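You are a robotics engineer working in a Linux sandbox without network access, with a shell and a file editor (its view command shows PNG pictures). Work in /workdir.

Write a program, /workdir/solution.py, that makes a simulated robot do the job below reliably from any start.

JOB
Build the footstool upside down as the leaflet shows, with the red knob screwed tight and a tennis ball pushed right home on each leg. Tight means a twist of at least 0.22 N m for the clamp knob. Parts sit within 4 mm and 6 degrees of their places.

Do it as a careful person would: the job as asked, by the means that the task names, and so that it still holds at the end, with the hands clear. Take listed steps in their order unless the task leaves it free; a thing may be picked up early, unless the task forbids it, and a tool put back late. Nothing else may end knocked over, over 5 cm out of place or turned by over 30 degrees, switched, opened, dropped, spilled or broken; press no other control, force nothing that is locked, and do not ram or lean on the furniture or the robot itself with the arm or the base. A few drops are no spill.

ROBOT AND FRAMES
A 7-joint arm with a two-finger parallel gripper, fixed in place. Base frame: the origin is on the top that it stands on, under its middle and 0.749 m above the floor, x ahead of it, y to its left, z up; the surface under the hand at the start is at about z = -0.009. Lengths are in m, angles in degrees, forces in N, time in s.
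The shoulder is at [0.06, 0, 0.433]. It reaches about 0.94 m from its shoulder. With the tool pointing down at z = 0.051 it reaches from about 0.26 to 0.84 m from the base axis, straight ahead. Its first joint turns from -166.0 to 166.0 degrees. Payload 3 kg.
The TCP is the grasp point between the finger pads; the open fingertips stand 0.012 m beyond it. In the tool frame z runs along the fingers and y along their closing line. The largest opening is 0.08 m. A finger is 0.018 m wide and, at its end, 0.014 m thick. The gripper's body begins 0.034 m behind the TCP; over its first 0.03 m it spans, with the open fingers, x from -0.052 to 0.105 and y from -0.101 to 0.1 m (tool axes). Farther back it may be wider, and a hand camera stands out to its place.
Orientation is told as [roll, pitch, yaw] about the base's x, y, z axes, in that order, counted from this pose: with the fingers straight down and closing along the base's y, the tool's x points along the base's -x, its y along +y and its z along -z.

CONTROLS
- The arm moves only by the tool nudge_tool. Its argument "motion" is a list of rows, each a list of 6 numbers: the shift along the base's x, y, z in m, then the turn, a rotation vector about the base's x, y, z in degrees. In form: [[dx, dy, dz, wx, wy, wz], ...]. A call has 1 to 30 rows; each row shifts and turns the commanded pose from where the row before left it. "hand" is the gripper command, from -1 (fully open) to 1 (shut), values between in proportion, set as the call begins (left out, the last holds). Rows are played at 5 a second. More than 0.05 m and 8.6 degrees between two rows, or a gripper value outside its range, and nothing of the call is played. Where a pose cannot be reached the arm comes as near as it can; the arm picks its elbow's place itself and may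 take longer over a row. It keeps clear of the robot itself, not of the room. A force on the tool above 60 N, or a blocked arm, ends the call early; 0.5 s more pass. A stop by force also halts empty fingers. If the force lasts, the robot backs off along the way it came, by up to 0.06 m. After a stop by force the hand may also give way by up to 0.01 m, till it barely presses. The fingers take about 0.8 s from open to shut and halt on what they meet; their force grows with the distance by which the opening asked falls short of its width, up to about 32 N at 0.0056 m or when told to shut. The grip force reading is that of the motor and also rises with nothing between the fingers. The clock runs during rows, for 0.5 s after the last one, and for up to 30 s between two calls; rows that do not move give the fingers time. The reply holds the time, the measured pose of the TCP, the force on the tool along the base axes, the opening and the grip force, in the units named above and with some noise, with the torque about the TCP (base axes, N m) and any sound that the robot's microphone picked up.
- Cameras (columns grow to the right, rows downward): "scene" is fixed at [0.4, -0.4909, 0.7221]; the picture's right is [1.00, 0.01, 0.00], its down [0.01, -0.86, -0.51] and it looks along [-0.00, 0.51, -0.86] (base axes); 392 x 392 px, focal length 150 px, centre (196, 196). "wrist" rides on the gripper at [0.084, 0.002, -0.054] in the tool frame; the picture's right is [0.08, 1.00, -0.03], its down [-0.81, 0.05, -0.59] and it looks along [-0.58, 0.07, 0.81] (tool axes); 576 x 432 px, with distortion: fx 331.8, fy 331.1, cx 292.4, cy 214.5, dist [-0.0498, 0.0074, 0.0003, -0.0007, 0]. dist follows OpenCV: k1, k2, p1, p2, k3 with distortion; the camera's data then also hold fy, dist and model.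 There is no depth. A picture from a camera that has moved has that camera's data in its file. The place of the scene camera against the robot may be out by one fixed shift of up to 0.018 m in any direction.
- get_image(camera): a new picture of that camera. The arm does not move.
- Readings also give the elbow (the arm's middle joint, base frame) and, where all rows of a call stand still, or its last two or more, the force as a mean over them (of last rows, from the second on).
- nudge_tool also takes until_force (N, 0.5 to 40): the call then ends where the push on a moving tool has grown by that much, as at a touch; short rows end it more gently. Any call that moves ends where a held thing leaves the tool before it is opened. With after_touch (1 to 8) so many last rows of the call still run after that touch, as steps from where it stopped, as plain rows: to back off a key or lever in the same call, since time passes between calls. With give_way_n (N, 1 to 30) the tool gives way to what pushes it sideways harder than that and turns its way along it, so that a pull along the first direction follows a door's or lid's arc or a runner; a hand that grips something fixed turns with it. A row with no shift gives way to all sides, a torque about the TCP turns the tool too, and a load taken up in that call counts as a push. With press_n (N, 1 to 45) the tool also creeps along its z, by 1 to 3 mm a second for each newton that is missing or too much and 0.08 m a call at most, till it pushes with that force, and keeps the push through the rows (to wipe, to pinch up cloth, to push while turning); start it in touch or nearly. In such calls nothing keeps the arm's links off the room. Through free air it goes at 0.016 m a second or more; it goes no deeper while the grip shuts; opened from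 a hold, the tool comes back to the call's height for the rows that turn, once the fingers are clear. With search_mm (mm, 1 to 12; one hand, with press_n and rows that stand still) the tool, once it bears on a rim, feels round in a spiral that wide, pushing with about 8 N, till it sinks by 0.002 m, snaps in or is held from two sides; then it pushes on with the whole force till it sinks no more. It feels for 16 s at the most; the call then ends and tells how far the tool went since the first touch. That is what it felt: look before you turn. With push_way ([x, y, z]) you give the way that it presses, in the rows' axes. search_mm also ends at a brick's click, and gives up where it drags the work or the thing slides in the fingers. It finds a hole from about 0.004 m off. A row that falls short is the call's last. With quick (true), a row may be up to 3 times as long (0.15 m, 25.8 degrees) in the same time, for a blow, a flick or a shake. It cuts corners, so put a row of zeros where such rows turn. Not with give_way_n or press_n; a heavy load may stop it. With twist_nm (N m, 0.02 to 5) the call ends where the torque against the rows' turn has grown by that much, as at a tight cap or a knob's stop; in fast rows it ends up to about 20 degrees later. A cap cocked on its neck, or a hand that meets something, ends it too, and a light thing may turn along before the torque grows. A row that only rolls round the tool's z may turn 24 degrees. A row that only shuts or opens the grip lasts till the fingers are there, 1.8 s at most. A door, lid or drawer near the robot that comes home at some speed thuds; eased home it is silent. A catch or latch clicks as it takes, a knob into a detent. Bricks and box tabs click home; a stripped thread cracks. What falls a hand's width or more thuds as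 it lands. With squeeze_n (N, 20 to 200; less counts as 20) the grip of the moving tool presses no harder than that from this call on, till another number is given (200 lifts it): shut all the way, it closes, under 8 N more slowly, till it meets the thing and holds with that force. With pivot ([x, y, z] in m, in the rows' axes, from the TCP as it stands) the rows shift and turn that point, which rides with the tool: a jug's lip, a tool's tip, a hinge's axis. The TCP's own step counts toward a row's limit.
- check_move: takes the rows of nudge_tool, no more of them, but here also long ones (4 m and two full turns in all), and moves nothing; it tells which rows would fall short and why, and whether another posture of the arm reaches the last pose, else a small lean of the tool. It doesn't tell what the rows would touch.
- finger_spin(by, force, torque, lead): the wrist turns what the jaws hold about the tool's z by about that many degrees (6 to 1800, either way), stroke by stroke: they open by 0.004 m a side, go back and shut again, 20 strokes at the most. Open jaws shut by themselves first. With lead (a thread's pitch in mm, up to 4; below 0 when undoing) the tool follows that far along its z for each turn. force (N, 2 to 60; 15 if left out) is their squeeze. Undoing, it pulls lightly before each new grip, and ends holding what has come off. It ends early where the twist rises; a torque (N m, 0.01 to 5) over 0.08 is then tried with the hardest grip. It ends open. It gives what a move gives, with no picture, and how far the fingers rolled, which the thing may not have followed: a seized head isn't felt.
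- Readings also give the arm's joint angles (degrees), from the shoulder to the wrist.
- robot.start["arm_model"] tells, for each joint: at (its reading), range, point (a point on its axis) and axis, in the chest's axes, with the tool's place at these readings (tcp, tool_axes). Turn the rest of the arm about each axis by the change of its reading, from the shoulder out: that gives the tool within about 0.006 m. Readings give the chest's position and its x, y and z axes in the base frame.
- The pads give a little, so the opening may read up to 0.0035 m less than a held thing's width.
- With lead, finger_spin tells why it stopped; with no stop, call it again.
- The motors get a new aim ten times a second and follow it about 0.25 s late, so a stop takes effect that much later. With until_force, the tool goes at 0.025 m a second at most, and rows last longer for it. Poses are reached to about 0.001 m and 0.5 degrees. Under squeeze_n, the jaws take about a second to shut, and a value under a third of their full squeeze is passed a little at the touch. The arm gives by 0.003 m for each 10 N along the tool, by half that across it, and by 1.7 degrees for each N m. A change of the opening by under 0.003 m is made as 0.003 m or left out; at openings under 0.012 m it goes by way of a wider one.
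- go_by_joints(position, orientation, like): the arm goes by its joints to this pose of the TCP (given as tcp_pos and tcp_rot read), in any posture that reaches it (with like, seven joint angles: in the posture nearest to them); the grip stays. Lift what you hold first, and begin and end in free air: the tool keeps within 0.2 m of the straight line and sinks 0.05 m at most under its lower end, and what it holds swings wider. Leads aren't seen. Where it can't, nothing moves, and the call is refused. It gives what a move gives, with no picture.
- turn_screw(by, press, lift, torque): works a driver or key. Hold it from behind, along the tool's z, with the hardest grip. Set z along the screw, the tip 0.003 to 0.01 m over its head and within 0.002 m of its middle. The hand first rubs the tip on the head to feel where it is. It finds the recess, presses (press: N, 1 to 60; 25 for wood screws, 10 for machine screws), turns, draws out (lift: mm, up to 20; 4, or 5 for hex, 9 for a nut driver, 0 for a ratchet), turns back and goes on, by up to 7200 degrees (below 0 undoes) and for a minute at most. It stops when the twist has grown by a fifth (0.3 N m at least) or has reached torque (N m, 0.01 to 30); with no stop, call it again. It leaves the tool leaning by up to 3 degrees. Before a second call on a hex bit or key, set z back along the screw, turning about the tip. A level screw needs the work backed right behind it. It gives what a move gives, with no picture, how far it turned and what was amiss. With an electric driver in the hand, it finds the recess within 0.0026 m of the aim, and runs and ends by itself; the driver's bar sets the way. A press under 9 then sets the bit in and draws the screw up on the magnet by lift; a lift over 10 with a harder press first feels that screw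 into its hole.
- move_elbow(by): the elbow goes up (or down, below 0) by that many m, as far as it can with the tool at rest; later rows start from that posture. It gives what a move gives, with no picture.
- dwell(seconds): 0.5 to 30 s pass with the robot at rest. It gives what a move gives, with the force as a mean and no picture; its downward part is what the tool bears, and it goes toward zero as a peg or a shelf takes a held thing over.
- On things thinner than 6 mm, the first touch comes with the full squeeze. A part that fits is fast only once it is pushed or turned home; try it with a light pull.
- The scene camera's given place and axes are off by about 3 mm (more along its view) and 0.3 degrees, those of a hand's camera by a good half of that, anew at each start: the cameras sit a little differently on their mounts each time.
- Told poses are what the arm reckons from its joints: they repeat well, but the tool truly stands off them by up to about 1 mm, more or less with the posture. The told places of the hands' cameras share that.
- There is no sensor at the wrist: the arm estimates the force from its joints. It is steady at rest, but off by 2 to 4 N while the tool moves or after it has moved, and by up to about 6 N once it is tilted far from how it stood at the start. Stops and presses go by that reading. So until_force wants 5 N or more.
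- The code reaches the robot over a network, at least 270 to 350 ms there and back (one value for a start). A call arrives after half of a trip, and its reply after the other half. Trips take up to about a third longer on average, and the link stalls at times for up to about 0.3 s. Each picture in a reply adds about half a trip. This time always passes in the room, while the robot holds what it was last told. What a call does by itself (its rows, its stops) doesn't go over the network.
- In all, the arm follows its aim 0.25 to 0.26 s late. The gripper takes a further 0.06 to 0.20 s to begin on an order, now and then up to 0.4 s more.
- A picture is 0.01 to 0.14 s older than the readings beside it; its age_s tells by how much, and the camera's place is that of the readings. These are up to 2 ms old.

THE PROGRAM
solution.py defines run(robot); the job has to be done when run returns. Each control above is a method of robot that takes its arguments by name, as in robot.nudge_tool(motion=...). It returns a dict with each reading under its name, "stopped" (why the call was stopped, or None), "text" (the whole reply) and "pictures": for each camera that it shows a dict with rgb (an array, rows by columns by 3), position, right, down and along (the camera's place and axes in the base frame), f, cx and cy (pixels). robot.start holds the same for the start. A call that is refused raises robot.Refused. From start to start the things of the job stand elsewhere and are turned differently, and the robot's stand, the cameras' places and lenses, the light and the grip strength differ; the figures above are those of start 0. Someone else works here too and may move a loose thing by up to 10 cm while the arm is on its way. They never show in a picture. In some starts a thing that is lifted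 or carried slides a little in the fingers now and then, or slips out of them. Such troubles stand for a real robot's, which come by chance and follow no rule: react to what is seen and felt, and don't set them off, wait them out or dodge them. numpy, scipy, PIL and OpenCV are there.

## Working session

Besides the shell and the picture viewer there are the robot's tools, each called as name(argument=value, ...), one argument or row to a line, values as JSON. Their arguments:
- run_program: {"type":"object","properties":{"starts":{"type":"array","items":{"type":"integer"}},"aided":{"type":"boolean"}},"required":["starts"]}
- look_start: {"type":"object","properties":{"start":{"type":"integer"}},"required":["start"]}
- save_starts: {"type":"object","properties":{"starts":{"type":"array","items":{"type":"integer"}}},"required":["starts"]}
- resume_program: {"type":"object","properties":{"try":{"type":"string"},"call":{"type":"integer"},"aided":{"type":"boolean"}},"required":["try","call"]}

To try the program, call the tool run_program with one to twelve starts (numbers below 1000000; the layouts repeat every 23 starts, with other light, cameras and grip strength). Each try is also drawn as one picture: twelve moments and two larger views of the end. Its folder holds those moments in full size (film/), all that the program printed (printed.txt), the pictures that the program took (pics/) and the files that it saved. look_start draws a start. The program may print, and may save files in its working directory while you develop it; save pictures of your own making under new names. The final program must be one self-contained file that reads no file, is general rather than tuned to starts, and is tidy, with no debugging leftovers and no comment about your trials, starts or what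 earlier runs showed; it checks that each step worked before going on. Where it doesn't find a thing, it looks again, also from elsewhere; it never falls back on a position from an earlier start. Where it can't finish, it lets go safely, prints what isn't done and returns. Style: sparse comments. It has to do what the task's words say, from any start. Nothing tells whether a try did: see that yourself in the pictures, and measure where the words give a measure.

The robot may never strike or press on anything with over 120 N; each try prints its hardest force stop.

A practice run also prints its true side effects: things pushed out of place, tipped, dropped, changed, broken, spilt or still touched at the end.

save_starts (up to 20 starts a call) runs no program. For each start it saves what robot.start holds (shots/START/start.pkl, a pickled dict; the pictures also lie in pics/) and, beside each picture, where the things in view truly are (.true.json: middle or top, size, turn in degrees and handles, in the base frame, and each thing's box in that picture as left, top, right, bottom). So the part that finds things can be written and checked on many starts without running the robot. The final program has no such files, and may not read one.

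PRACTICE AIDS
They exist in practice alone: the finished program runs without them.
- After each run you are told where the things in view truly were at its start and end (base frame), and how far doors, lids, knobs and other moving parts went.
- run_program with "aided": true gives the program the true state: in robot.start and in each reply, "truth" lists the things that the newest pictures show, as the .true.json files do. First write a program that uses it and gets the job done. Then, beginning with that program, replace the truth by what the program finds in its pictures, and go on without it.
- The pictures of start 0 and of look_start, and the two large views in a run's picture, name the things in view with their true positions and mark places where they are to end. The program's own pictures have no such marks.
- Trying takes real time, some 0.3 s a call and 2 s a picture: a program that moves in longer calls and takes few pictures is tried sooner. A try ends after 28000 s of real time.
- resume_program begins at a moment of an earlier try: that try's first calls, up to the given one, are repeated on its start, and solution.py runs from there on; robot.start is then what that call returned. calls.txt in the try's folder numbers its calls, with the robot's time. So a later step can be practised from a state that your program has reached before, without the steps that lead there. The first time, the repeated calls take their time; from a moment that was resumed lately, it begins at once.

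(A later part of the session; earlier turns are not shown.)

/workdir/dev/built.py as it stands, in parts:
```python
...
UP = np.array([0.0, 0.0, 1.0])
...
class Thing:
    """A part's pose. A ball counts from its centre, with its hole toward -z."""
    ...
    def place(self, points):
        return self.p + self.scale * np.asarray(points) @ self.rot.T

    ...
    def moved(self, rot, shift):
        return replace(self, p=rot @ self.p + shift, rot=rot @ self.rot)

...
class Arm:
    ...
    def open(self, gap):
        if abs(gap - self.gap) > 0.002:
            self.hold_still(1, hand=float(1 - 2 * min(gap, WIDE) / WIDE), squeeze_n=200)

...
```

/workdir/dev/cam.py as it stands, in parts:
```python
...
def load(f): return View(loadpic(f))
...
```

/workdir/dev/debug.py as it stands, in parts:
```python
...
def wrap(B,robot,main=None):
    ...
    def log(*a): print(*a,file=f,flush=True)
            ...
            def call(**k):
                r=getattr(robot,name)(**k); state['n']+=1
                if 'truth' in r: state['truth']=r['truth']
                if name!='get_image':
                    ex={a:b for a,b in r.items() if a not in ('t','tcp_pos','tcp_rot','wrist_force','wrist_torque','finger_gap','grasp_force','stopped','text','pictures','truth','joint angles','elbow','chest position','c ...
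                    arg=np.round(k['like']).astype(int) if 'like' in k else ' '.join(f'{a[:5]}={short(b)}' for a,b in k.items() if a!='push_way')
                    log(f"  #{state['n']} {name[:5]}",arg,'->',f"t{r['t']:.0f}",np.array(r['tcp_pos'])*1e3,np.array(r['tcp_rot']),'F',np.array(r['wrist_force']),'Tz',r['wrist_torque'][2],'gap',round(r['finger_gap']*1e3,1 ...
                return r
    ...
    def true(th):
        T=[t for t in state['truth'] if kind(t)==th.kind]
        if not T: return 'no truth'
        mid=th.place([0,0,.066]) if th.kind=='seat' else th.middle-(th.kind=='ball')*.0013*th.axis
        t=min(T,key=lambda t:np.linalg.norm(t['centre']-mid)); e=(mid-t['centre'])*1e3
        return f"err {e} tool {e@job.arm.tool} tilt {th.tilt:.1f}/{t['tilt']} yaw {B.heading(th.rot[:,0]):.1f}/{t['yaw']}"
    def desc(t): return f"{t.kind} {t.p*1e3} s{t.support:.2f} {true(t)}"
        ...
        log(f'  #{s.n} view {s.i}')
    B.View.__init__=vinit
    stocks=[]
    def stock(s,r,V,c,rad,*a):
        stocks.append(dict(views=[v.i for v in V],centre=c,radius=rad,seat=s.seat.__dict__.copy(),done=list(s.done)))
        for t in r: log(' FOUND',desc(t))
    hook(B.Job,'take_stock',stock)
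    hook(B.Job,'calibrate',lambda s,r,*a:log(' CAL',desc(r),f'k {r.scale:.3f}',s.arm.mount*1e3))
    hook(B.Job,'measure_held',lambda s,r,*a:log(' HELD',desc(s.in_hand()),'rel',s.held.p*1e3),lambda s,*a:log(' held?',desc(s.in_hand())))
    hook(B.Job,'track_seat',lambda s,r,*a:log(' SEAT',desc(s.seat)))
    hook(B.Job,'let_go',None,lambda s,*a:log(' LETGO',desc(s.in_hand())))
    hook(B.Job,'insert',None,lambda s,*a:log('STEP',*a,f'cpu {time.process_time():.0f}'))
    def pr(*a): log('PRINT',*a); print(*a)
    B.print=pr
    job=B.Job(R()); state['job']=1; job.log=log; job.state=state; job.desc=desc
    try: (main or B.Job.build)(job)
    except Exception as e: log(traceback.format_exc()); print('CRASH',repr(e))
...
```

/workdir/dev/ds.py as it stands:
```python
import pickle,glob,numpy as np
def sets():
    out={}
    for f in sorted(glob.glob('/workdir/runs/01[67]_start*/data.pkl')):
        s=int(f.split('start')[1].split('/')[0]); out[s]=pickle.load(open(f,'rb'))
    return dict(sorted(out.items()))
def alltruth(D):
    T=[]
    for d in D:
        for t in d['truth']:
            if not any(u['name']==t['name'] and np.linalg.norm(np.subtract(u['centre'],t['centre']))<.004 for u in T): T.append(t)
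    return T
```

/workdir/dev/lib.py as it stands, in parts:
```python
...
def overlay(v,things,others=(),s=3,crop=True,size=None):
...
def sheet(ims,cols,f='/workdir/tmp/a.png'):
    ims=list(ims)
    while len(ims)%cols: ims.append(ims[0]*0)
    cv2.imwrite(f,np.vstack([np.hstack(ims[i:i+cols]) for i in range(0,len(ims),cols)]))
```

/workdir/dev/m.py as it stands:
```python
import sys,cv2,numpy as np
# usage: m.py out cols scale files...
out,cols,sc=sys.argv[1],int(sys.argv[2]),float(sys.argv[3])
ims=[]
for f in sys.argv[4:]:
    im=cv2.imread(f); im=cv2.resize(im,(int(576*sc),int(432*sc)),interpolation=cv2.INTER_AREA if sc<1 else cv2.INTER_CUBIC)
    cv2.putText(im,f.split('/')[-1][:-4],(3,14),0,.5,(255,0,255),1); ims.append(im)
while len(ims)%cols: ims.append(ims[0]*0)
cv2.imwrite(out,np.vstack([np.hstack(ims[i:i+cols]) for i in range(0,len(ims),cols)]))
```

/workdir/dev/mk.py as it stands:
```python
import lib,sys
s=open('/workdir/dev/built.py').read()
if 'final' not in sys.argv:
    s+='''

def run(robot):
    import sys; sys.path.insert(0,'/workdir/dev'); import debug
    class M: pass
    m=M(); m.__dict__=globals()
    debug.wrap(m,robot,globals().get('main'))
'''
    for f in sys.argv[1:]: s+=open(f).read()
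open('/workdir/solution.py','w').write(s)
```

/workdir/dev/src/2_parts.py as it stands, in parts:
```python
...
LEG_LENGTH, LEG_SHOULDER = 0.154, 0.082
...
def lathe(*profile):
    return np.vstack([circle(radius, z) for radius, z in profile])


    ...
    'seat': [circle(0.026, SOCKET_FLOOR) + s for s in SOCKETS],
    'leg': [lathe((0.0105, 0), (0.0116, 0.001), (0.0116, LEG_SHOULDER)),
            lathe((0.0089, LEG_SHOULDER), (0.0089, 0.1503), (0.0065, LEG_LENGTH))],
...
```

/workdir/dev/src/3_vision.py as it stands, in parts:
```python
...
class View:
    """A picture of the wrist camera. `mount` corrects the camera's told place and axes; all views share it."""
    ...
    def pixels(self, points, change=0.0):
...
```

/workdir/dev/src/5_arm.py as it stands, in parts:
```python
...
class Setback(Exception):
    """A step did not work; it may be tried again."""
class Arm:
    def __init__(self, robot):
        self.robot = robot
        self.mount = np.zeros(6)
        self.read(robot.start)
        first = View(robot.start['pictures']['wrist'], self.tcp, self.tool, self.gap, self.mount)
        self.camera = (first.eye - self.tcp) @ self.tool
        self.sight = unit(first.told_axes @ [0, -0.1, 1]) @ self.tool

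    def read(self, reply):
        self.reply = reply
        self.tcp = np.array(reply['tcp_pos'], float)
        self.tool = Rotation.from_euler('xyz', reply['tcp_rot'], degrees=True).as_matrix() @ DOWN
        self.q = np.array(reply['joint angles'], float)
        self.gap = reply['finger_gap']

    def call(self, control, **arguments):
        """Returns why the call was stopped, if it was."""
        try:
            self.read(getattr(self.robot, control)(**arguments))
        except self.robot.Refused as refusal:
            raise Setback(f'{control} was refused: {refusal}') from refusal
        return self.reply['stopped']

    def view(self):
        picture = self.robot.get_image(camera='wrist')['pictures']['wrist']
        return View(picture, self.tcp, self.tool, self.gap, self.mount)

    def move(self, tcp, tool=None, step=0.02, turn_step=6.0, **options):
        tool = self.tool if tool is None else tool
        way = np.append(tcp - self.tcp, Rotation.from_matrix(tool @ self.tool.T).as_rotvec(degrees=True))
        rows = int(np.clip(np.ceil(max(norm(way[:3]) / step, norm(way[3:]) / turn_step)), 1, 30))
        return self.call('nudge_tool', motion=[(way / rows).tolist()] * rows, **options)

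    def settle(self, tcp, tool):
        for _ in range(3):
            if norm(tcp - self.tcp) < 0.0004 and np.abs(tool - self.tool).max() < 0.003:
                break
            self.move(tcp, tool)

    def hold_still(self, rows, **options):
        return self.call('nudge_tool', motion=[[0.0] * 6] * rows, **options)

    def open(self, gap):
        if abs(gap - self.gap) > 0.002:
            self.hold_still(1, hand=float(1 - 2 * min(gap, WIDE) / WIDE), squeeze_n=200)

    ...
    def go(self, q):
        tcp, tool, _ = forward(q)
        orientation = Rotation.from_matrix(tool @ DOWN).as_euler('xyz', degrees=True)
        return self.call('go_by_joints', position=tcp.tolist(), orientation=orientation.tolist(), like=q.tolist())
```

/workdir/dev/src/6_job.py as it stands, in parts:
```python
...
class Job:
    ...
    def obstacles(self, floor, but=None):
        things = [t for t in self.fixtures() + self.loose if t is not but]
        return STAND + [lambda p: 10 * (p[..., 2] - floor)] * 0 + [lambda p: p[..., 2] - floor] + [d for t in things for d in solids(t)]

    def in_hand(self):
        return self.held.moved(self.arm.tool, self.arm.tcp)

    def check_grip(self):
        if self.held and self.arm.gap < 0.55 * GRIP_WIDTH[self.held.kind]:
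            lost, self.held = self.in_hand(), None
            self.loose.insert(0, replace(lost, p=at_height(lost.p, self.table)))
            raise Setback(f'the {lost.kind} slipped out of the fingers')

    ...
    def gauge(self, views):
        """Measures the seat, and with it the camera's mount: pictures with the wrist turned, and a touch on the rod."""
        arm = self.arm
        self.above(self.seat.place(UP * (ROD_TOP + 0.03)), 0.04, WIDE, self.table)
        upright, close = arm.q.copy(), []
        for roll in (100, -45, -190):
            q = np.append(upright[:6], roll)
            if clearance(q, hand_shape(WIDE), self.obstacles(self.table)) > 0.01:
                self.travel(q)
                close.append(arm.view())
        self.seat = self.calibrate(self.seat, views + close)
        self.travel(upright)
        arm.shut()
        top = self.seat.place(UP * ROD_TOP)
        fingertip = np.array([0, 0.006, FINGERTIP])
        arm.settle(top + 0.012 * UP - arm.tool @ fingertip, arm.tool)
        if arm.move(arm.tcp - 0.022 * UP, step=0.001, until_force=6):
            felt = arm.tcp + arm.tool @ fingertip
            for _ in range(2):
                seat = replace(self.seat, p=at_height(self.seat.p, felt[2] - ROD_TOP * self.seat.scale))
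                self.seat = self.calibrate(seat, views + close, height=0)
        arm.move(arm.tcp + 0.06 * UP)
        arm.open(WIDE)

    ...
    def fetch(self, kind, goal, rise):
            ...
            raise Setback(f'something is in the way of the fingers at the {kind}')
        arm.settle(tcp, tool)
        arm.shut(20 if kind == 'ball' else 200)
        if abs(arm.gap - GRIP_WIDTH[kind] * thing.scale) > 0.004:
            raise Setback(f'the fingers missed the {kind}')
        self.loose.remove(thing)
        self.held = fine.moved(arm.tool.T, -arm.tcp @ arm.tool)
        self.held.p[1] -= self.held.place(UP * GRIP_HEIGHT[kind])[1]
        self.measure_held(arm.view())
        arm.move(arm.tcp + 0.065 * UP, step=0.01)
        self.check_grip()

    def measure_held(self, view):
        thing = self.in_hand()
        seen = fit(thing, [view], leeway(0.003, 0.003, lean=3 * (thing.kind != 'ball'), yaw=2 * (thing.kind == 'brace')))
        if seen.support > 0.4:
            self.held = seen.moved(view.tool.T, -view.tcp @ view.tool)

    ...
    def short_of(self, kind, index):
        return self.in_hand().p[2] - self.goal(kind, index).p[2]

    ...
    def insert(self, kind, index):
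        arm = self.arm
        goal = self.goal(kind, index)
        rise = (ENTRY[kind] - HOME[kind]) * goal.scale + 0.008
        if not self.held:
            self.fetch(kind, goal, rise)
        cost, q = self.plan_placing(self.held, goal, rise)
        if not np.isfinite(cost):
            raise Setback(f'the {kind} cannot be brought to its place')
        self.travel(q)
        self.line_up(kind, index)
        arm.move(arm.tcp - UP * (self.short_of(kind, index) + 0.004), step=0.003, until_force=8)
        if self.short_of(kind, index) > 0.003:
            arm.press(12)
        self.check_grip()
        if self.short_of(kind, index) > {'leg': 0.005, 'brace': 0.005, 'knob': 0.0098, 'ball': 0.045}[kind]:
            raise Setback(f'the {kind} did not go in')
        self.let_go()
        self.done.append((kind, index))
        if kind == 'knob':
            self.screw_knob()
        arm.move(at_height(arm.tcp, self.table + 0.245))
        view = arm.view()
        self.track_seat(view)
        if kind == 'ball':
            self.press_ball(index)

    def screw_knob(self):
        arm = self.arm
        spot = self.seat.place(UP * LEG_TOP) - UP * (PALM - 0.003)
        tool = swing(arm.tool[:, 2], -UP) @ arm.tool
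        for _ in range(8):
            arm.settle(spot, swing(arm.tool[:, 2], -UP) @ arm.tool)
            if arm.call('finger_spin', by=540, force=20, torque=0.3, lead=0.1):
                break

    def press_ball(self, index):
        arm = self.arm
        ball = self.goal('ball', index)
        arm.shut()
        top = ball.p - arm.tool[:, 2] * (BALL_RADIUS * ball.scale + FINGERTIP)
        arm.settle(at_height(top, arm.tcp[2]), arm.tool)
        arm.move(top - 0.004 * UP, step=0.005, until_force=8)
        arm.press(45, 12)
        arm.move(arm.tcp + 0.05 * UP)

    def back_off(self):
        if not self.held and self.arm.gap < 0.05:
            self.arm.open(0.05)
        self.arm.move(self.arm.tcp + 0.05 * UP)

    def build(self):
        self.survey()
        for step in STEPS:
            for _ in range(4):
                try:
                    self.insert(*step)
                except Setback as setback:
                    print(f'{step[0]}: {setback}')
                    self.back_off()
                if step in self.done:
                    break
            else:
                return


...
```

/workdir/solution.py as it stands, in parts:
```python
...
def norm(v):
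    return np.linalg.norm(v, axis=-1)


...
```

View /workdir/runs/018_start18/film.png

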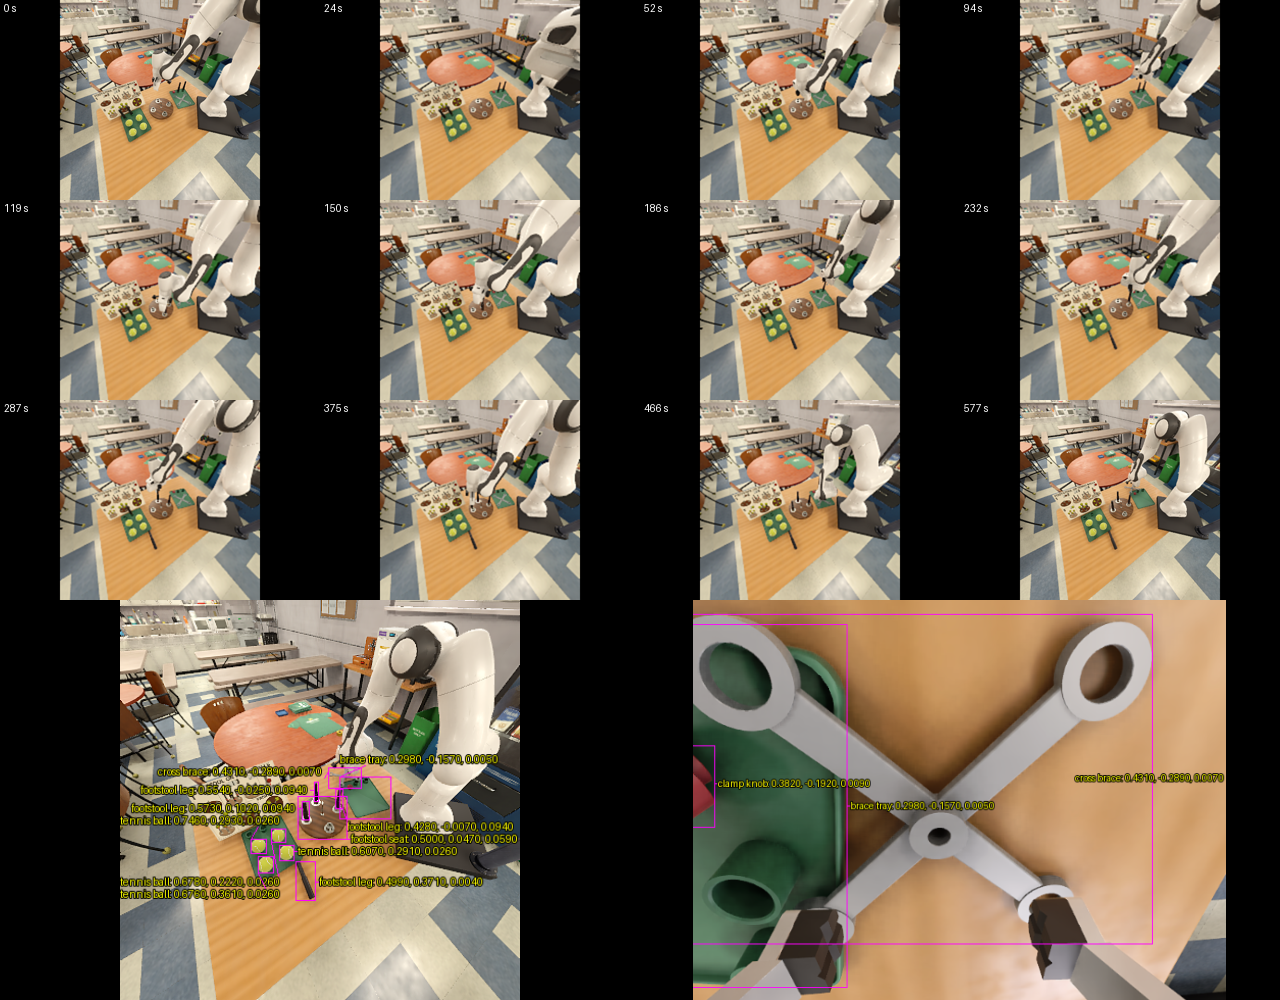

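```bash
cd /workdir && L=runs/018_start18/log.txt; grep -v "view" $L | grep -B12 -m1 LETGO | cut -c1-170 | tr -s ' '; echo; grep -v view $L | grep -B9 -A1 -m1 "slipped" | cut -c1-220 | tr -s ' '; grep -v view $L | grep -A8 -m1 "slipped" | grep FOUND| tr -s ' '; python3 dev/m.py tmp/a.png 3 1 runs/018_start18/pics/{056,059,061}_wrist.png
```

```text
 #93 nudge motio=1x[ 0.7 0.5 -0.3 -0. 0.1 -0. ] -> t154 [451.3 117.6 184.9] [ -1.8 -9.9 167.3] F [-2. 0. 0.4] Tz -0.07 gap 18.6 
 held? leg [446.2 120.4 53.4] s0.53 err [ 4.1 -0.7 2.9] tool [ 3.6 -0.4 -3.5] tilt 0.1/11 yaw 91.9/126.0
 HELD leg [452.2 117.7 52.2] s0.61 err [ 6.5 -1.6 1.5] tool [ 6.3 0.1 -2.7] tilt 3.0/11 yaw 91.9/126.0 rel [ 23.7 3.8 130.6]
 SEAT seat [499.9 48.6 -8.4] s1.00 err [-0.1 1.6 -0.2] tool [-0.4 -1.6 0.3] tilt 0.0/0 yaw 81.9/172.0
 #95 nudge motio=1x[-0. 0.2 1.4 1.2 2.7 0. ] -> t156 [451.6 118.1 185.9] [ -2.3 -13.1 167.5] F [-0.8 0.7 -0.9] Tz -0.16 gap 18.6 
 #96 nudge motio=1x[-0.3 -0.3 0.4 0. -0.3 -0.1] -> t157 [451.5 118. 187.1] [ -2.3 -13. 167.5] F [-1. -0.2 -1. ] Tz -0.27 gap 18.6 
 #97 nudge motio=1x[-0.2 -0.2 -0.8 0.1 -0.2 -0.1] -> t158 [451.2 117.8 186.2] [ -2.5 -12.5 167. ] F [-0.8 -0.5 -0.6] Tz -0.07 gap 18.6 
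 held? leg [446.6 120.8 53.6] s0.61 err [ 7.1 -2.2 1. ] tool [ 7. 0.4 -2.7] tilt 0.3/13 yaw 91.5/125.0
 HELD leg [452.5 118.2 50.9] s0.51 err [ 9.5 -3. -1.7] tool [10.1 0.7 -0.5] tilt 3.2/13 yaw 91.5/125.0 rel [ 30.4 5. 131.7]
 SEAT seat [500.3 48.6 -8.4] s1.00 err [ 0.3 1.6 -0.2] tool [-0.1 -1.6 0.3] tilt 0.0/0 yaw 81.9/172.0
 #99 nudge motio=1x[ 0.5 -0.7 2.7 1.3 2.9 -0. ] -> t160 [451.5 117.1 188.6] [ -3.3 -15.7 167.2] F [-1.4 0.4 0.9] Tz 0.06 gap 18.6 
 #100 nudge motio=15x[ 0. 0. -42.5 0. 0. 0. ] until=8 -> t164 [450.8 117.3 147.1] [ -3.3 -16. 167.2] F [-2.2 -0.6 1.4] Tz -0.05 gap 18.6 
 LETGO leg [444.5 121.4 12. ] s0.51 err [10.9 -2.9 -2.5] tool [11.5 0.4 -0.7] tilt 0.4/18 yaw 91.5/124.0

 #318 nudge motio=13x[ -0.7 0.3 -60.1 -0.4 -0.2 0.5] until=8 -> t460 [ 289.8 -126. 9.3] [ 0. 0. 115.] F [-0.3 0.4 1.9] Tz -0.22 gap 62.0 
 #319 nudge motio=1x[ 0.1 0.8 -0.5 0. 0. -0.1] -> t462 [ 289.2 -124.6 8.3] [ 0.1 0. 115. ] F [1. 1.7 1.4] Tz 0.01 gap 62.0 
 #320 nudge motio=1x[ 0.7 -0.6 0.5 0. -0.1 -0.1] -> t463 [ 289.4 -125.3 9.3] [ -0.4 0.1 115. ] F [ 0.1 -0.2 0.7] Tz -0.12 gap 62.0 
 #321 nudge motio=1x[ 0.5 0.1 -0.5 -0.1 0.4 -0.1] -> t464 [ 290.4 -124.7 8.8] [ 0.2 0. 115. ] F [-0.6 0.5 0.9] Tz -0.06 gap 62.0 
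 #322 nudge motio=1x[0. 0. 0. 0. 0. 0.] hand=1.0 squee=200 -> t466 [ 290.5 -124.7 8.8] [ 0.2 0. 115. ] F [0.7 0.5 2. ] Tz -0.15 gap 41.3 
 held? brace [ 290.6 -124.9 -5.4] s0.97 err [ 0.6 0.1 -0.8] tool [ 0.2 -0.6 0.8] tilt 0.0/0 yaw 24.9/25.0
 HELD brace [ 291.2 -125.4 -4.5] s0.67 err [ 1.3 -0.8 0.1] tool [ 1.3 -0.8 -0.1] tilt 3.1/0 yaw 22.9/25.0 rel [ 0.9 -0.4 13.3]
 #324 nudge motio=7x[ 0. 0. 65. 0. 0. 0.] -> t468 [ 290. -125.1 73.7] [ 0.2 0. 115. ] F [ 0.5 2.1 -0.7] Tz -0.17 gap 41.3 
 #325 go_by [ -45 6 24 168 36 -21 -174] -> t470 [ 360.7 -198.1 172.2] [ -5.8 17.4 114. ] F [-1.1 1. -1. ] Tz -0.17 gap 0.0 the held thing left the tool; the commanded pose is now the measured o 
PRINT brace: the brace slipped out of the fingers
 #326 nudge motio=1x[0. 0. 0. 0. 0. 0.] hand=-0.25 squee=200 -> t472 [ 359.7 -197.7 171.4] [ -5.9 17.5 114. ] F [-0.9 0.3 1.1] Tz -0.12 gap 50.0 
 FOUND knob [ 382.1 -191.7 -4.1] s0.82 err [ 0.1 0.3 -1.9] tool [-0.3 0.1 1.9] tilt 0.0/35 yaw 0.0/130.0[ WARN:0@0.024] global loadsave.cpp:275 findDecoder imread_('runs/018_start18/pics/061_wrist.png'): can't open/read file: check file path/integrity
Traceback (most recent call last):
  File "/workdir/dev/m.py", line 6, in <module>
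    im=cv2.imread(f); im=cv2.resize(im,(int(576*sc),int(432*sc)),interpolation=cv2.INTER_AREA if sc<1 else cv2.INTER_CUBIC)
                         ~~~~~~~~~~^^^^^^^^^^^^^^^^^^^^^^^^^^^^^^^^^^^^^^^^^^^^^^^^^^^^^^^^^^^^^^^^^^^^^^^^^^^^^^^^^^^^^^^^
cv2.error: OpenCV(4.12.0) /io/opencv/modules/imgproc/src/resize.cpp:4208: error: (-215:Assertion failed) !ssize.empty() in function 'resize'
```

View /workdir/tmp/a.png

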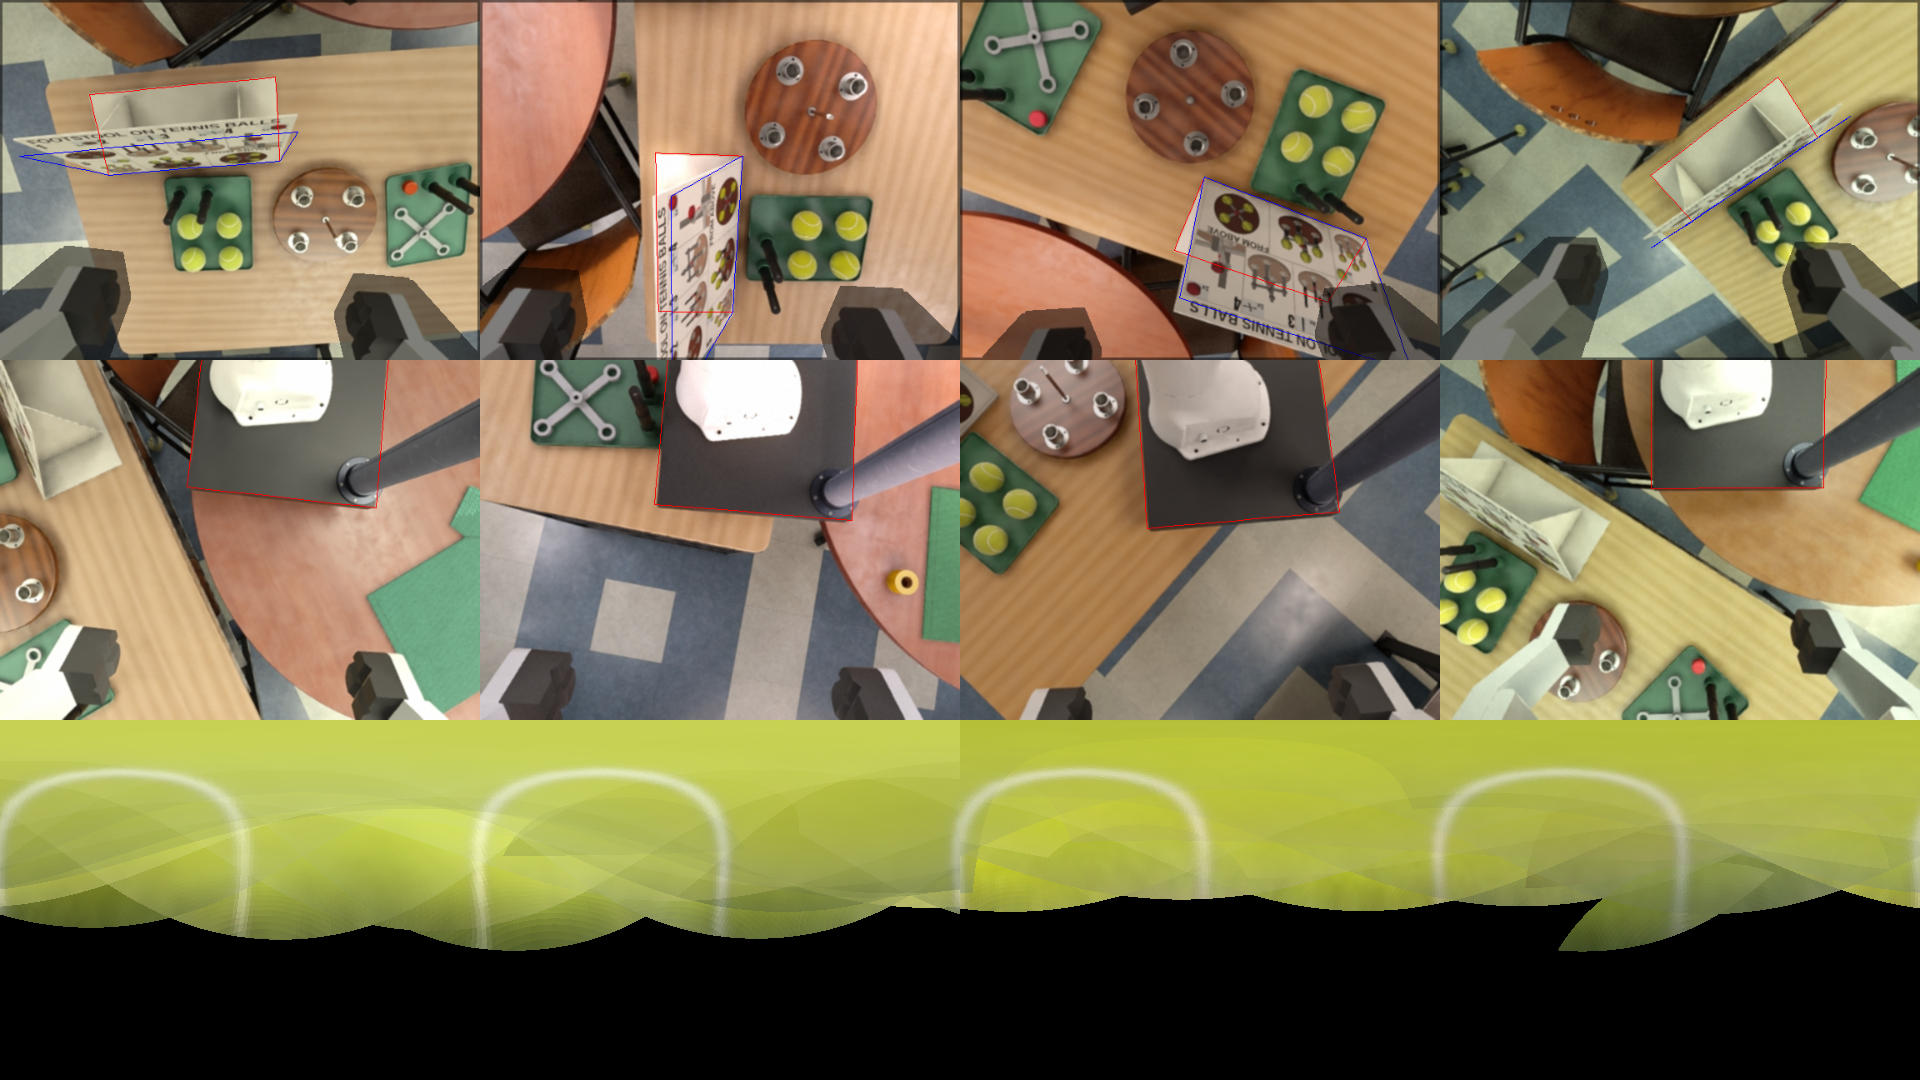

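```bash
cd /workdir/dev && ls ../runs/018_start18/pics | grep png | sed -n '14,26p' | tr '\n' ' '; sed -n '54,62p' ../runs/018_start18/calls.txt | cut -c1-60; grep -n "view" ../runs/018_start18/log.txt | sed -n '14,24p' | tr '\n' ' '; ls ../runs/018_start18/pics | grep -c png;  grep -c "view" ../runs/018_start18/log.txt; df -h /workdir | tail -1
```

```text
030_wrist.png 035_wrist.png 038_wrist.png 041_wrist.png 054_wrist.png 056_wrist.png 059_wrist.png 071_wrist.png 075_wrist.png 077_wrist.png 081_wrist.png 092_wrist.png 097_wrist.png 54 105.5 s nudge_tool
55 107.1 s nudge_tool
56 107.4 s get_image
57 109.9 s nudge_tool
58 112.7 s go_by_joints
59 113.0 s get_image
60 114.5 s nudge_tool
61 114.9 s get_image
62 116.3 s nudge_tool
40:  #28 view 13 42:  #30 view 14 44:  #32 view 15 68:  #42 view 16 70:  #44 view 17 75:  #46 view 18 85:  #56 view 19 90:  #59 view 20 95:  #61 view 21 102:  #65 view 22 116:  #74 view 23 95
94
/dev/vda        252G  2.0G   80G   3% /
```

```bash
cd /workdir/dev && cat >> lib.py <<'E'
class Run:
    def __init__(s,d):
        s.dir=d if d.startswith('/') else '/workdir/runs/'+d; s.name=s.dir.split('/')[-1]; s.D=pickle.load(open(s.dir+'/data.pkl','rb'))
        s.files=sorted(glob.glob(s.dir+'/pics/*_wrist.png'),key=lambda f:int(f.split('/')[-1].split('_')[0])); s.V=s.D['views']; s.seat=Thing(**s.D['seat']); s.k=s.seat.scale
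        s.leaflet=s.D['leaflet'] and Thing(**s.D['leaflet'])
    def view(s,i):
        p,*a=s.V[i]['args']; return View(dict(p,rgb=cv2.imread(s.files[i])[...,::-1]),*a,s.D['mount'].copy())
    def truth(s,i,kind=None): return [t for t in s.V[i]['truth'] if kind is None or t['name'].split()[-1]==kind]
    def at(s,n): return min(range(len(s.V)),key=lambda i:abs(s.V[i]['n']-n))
def runs(pat): return [Run(os.path.dirname(f)) for f in sorted(glob.glob(f'/workdir/runs/{pat}/data.pkl'))]
E
python3 - <<'E'
from lib import *
r=Run('018_start18'); ims=[]; first=None
for i,d in enumerate(r.V):
    if not d['held']: first=None; continue
    if first is None: first=Thing(**d['held']); n=0
    n+=1
    if n>3: continue
    v=r.view(i); t=first.moved(v.tool,v.tcp); im=overlay(v,[t],crop=False,s=3)
    if t.kind=='leg':
        c=v.pixels(t.place(UP*.04))*3; ims.append(cv2.getRectSubPix(im,(300,560),tuple(np.round(c))))
sheet(ims[:12],6)
E
```

```text
(no output)
```

View /workdir/tmp/a.png

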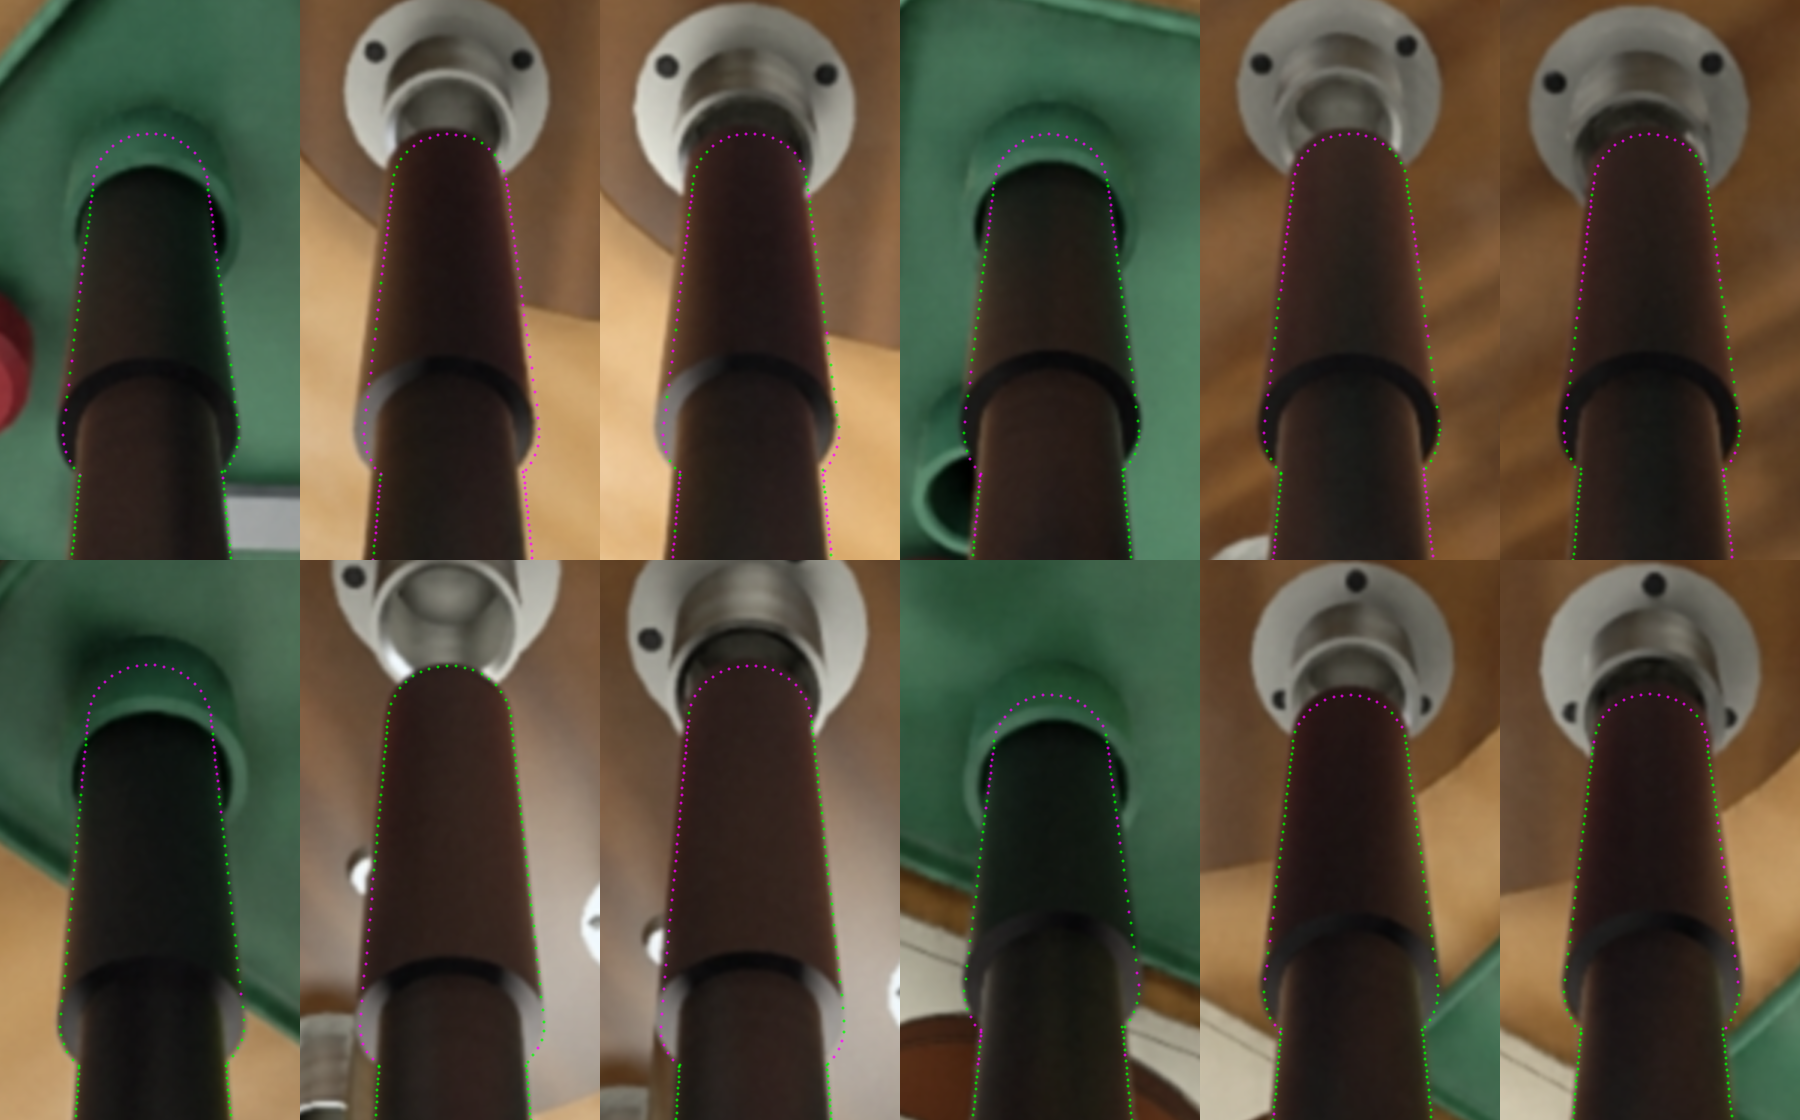

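```bash
cd /workdir/dev && python3 - <<'E'
s=open('src/5_arm.py').read()
s=s.replace('''        self.read(robot.start)
''','''        self.read(robot.start)
        self.aim = self.tcp, self.tool  # the commanded pose, from which rows count
''')
a=s.index('    def call(self'); b=s.index('    def view(self')
s=s[:a]+'''    def call(self, control, aim, **arguments):
        """Returns why the call was stopped, if it was."""
        try:
            self.read(getattr(self.robot, control)(**arguments))
        except self.robot.Refused as refusal:
            raise Setback(f'{control} was refused: {refusal}') from refusal
        arrived = norm(self.tcp - aim[0]) < 0.0016 and np.abs(self.tool - aim[1]).max() < 0.012
        self.aim = aim if arrived and not self.reply['stopped'] else (self.tcp, self.tool)
        return self.reply['stopped']

'''+s[b:]
a=s.index('    def move(self'); b=s.index('    def open(self')
s=s[:a]+'''    def move(self, tcp, tool=None, step=0.02, turn_step=6.0, **options):
        tool = self.aim[1] if tool is None else tool
        way = np.append(tcp - self.aim[0], Rotation.from_matrix(tool @ self.aim[1].T).as_rotvec(degrees=True))
        rows = int(np.clip(np.ceil(max(norm(way[:3]) / step, norm(way[3:]) / turn_step)), 1, 30))
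        return self.call('nudge_tool', (tcp, tool), motion=[(way / rows).tolist()] * rows, **options)

    def rise(self, height, **options):
        return self.move(self.aim[0] + height * UP, **options)

    def settle(self, tcp, tool):
        for _ in range(2):
            if norm(tcp - self.aim[0]) > 0.0003 or np.abs(tool - self.aim[1]).max() > 0.002:
                self.move(tcp, tool)

    def hold_still(self, rows, **options):
        return self.call('nudge_tool', self.aim, motion=[[0.0] * 6] * rows, **options)

'''+s[b:]
s=s.replace("self.call('go_by_joints', position","self.call('go_by_joints', (tcp, tool), position")
open('src/5_arm.py','w').write(s)
s=open('src/6_job.py').read()
s=s.replace("if seen.support > 0.4:","if False:").replace("arm.call('finger_spin', by","arm.call('finger_spin', arm.aim, by")
s=s.replace("arm.move(arm.tcp - 0.022 * UP,","arm.rise(-0.022,").replace("arm.move(arm.tcp + 0.06 * UP)","arm.rise(0.06)").replace("arm.move(arm.tcp + 0.065 * UP,","arm.rise(0.065,").replace("arm.move(arm.tcp - UP * (self.short_of(kind, index) + 0.004),","arm.rise(-self.short_of(kind, index) - 0.004,").replace("arm.move(arm.tcp + 0.05 * UP)","arm.rise(0.05)").replace("self.arm.move(self.arm.tcp + 0.05 * UP)","self.arm.rise(0.05)")
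s=s.replace("""        self.measure_held(arm.view())
        arm.rise(0.065, step=0.01)
        self.check_grip()
""","""        self.measure_held(arm.view())
        arm.rise(0.065, step=0.01)
        self.check_grip()
        self.measure_held(arm.view())
""").replace("[lambda p: 10 * (p[..., 2] - floor)] * 0 + ","").replace("for _ in range(4):\n                try","for _ in range(2):\n                try")
open('src/6_job.py','w').write(s)
s=open('src/2_parts.py').read()
s=s.replace("lathe((0.0105, 0), (0.0116, 0.001), (0.0116, LEG_SHOULDER))","lathe((0.0118, 0), (0.0118, LEG_SHOULDER))")
open('src/2_parts.py','w').write(s)
s=open('debug.py').read().replace("th.middle-(th.kind=='ball')*.0013*th.axis","th.middle+(th.kind=='ball')*.0013*th.axis").replace(",lambda s,*a:log(' held?',desc(s.in_hand())))",")").replace("def pr(*a): log('PRINT',*a); print(*a)","def pr(*a): log('PRINT',*a)")
open('debug.py','w').write(s)
E
python3 mk.py
```

```text
(no output)
```

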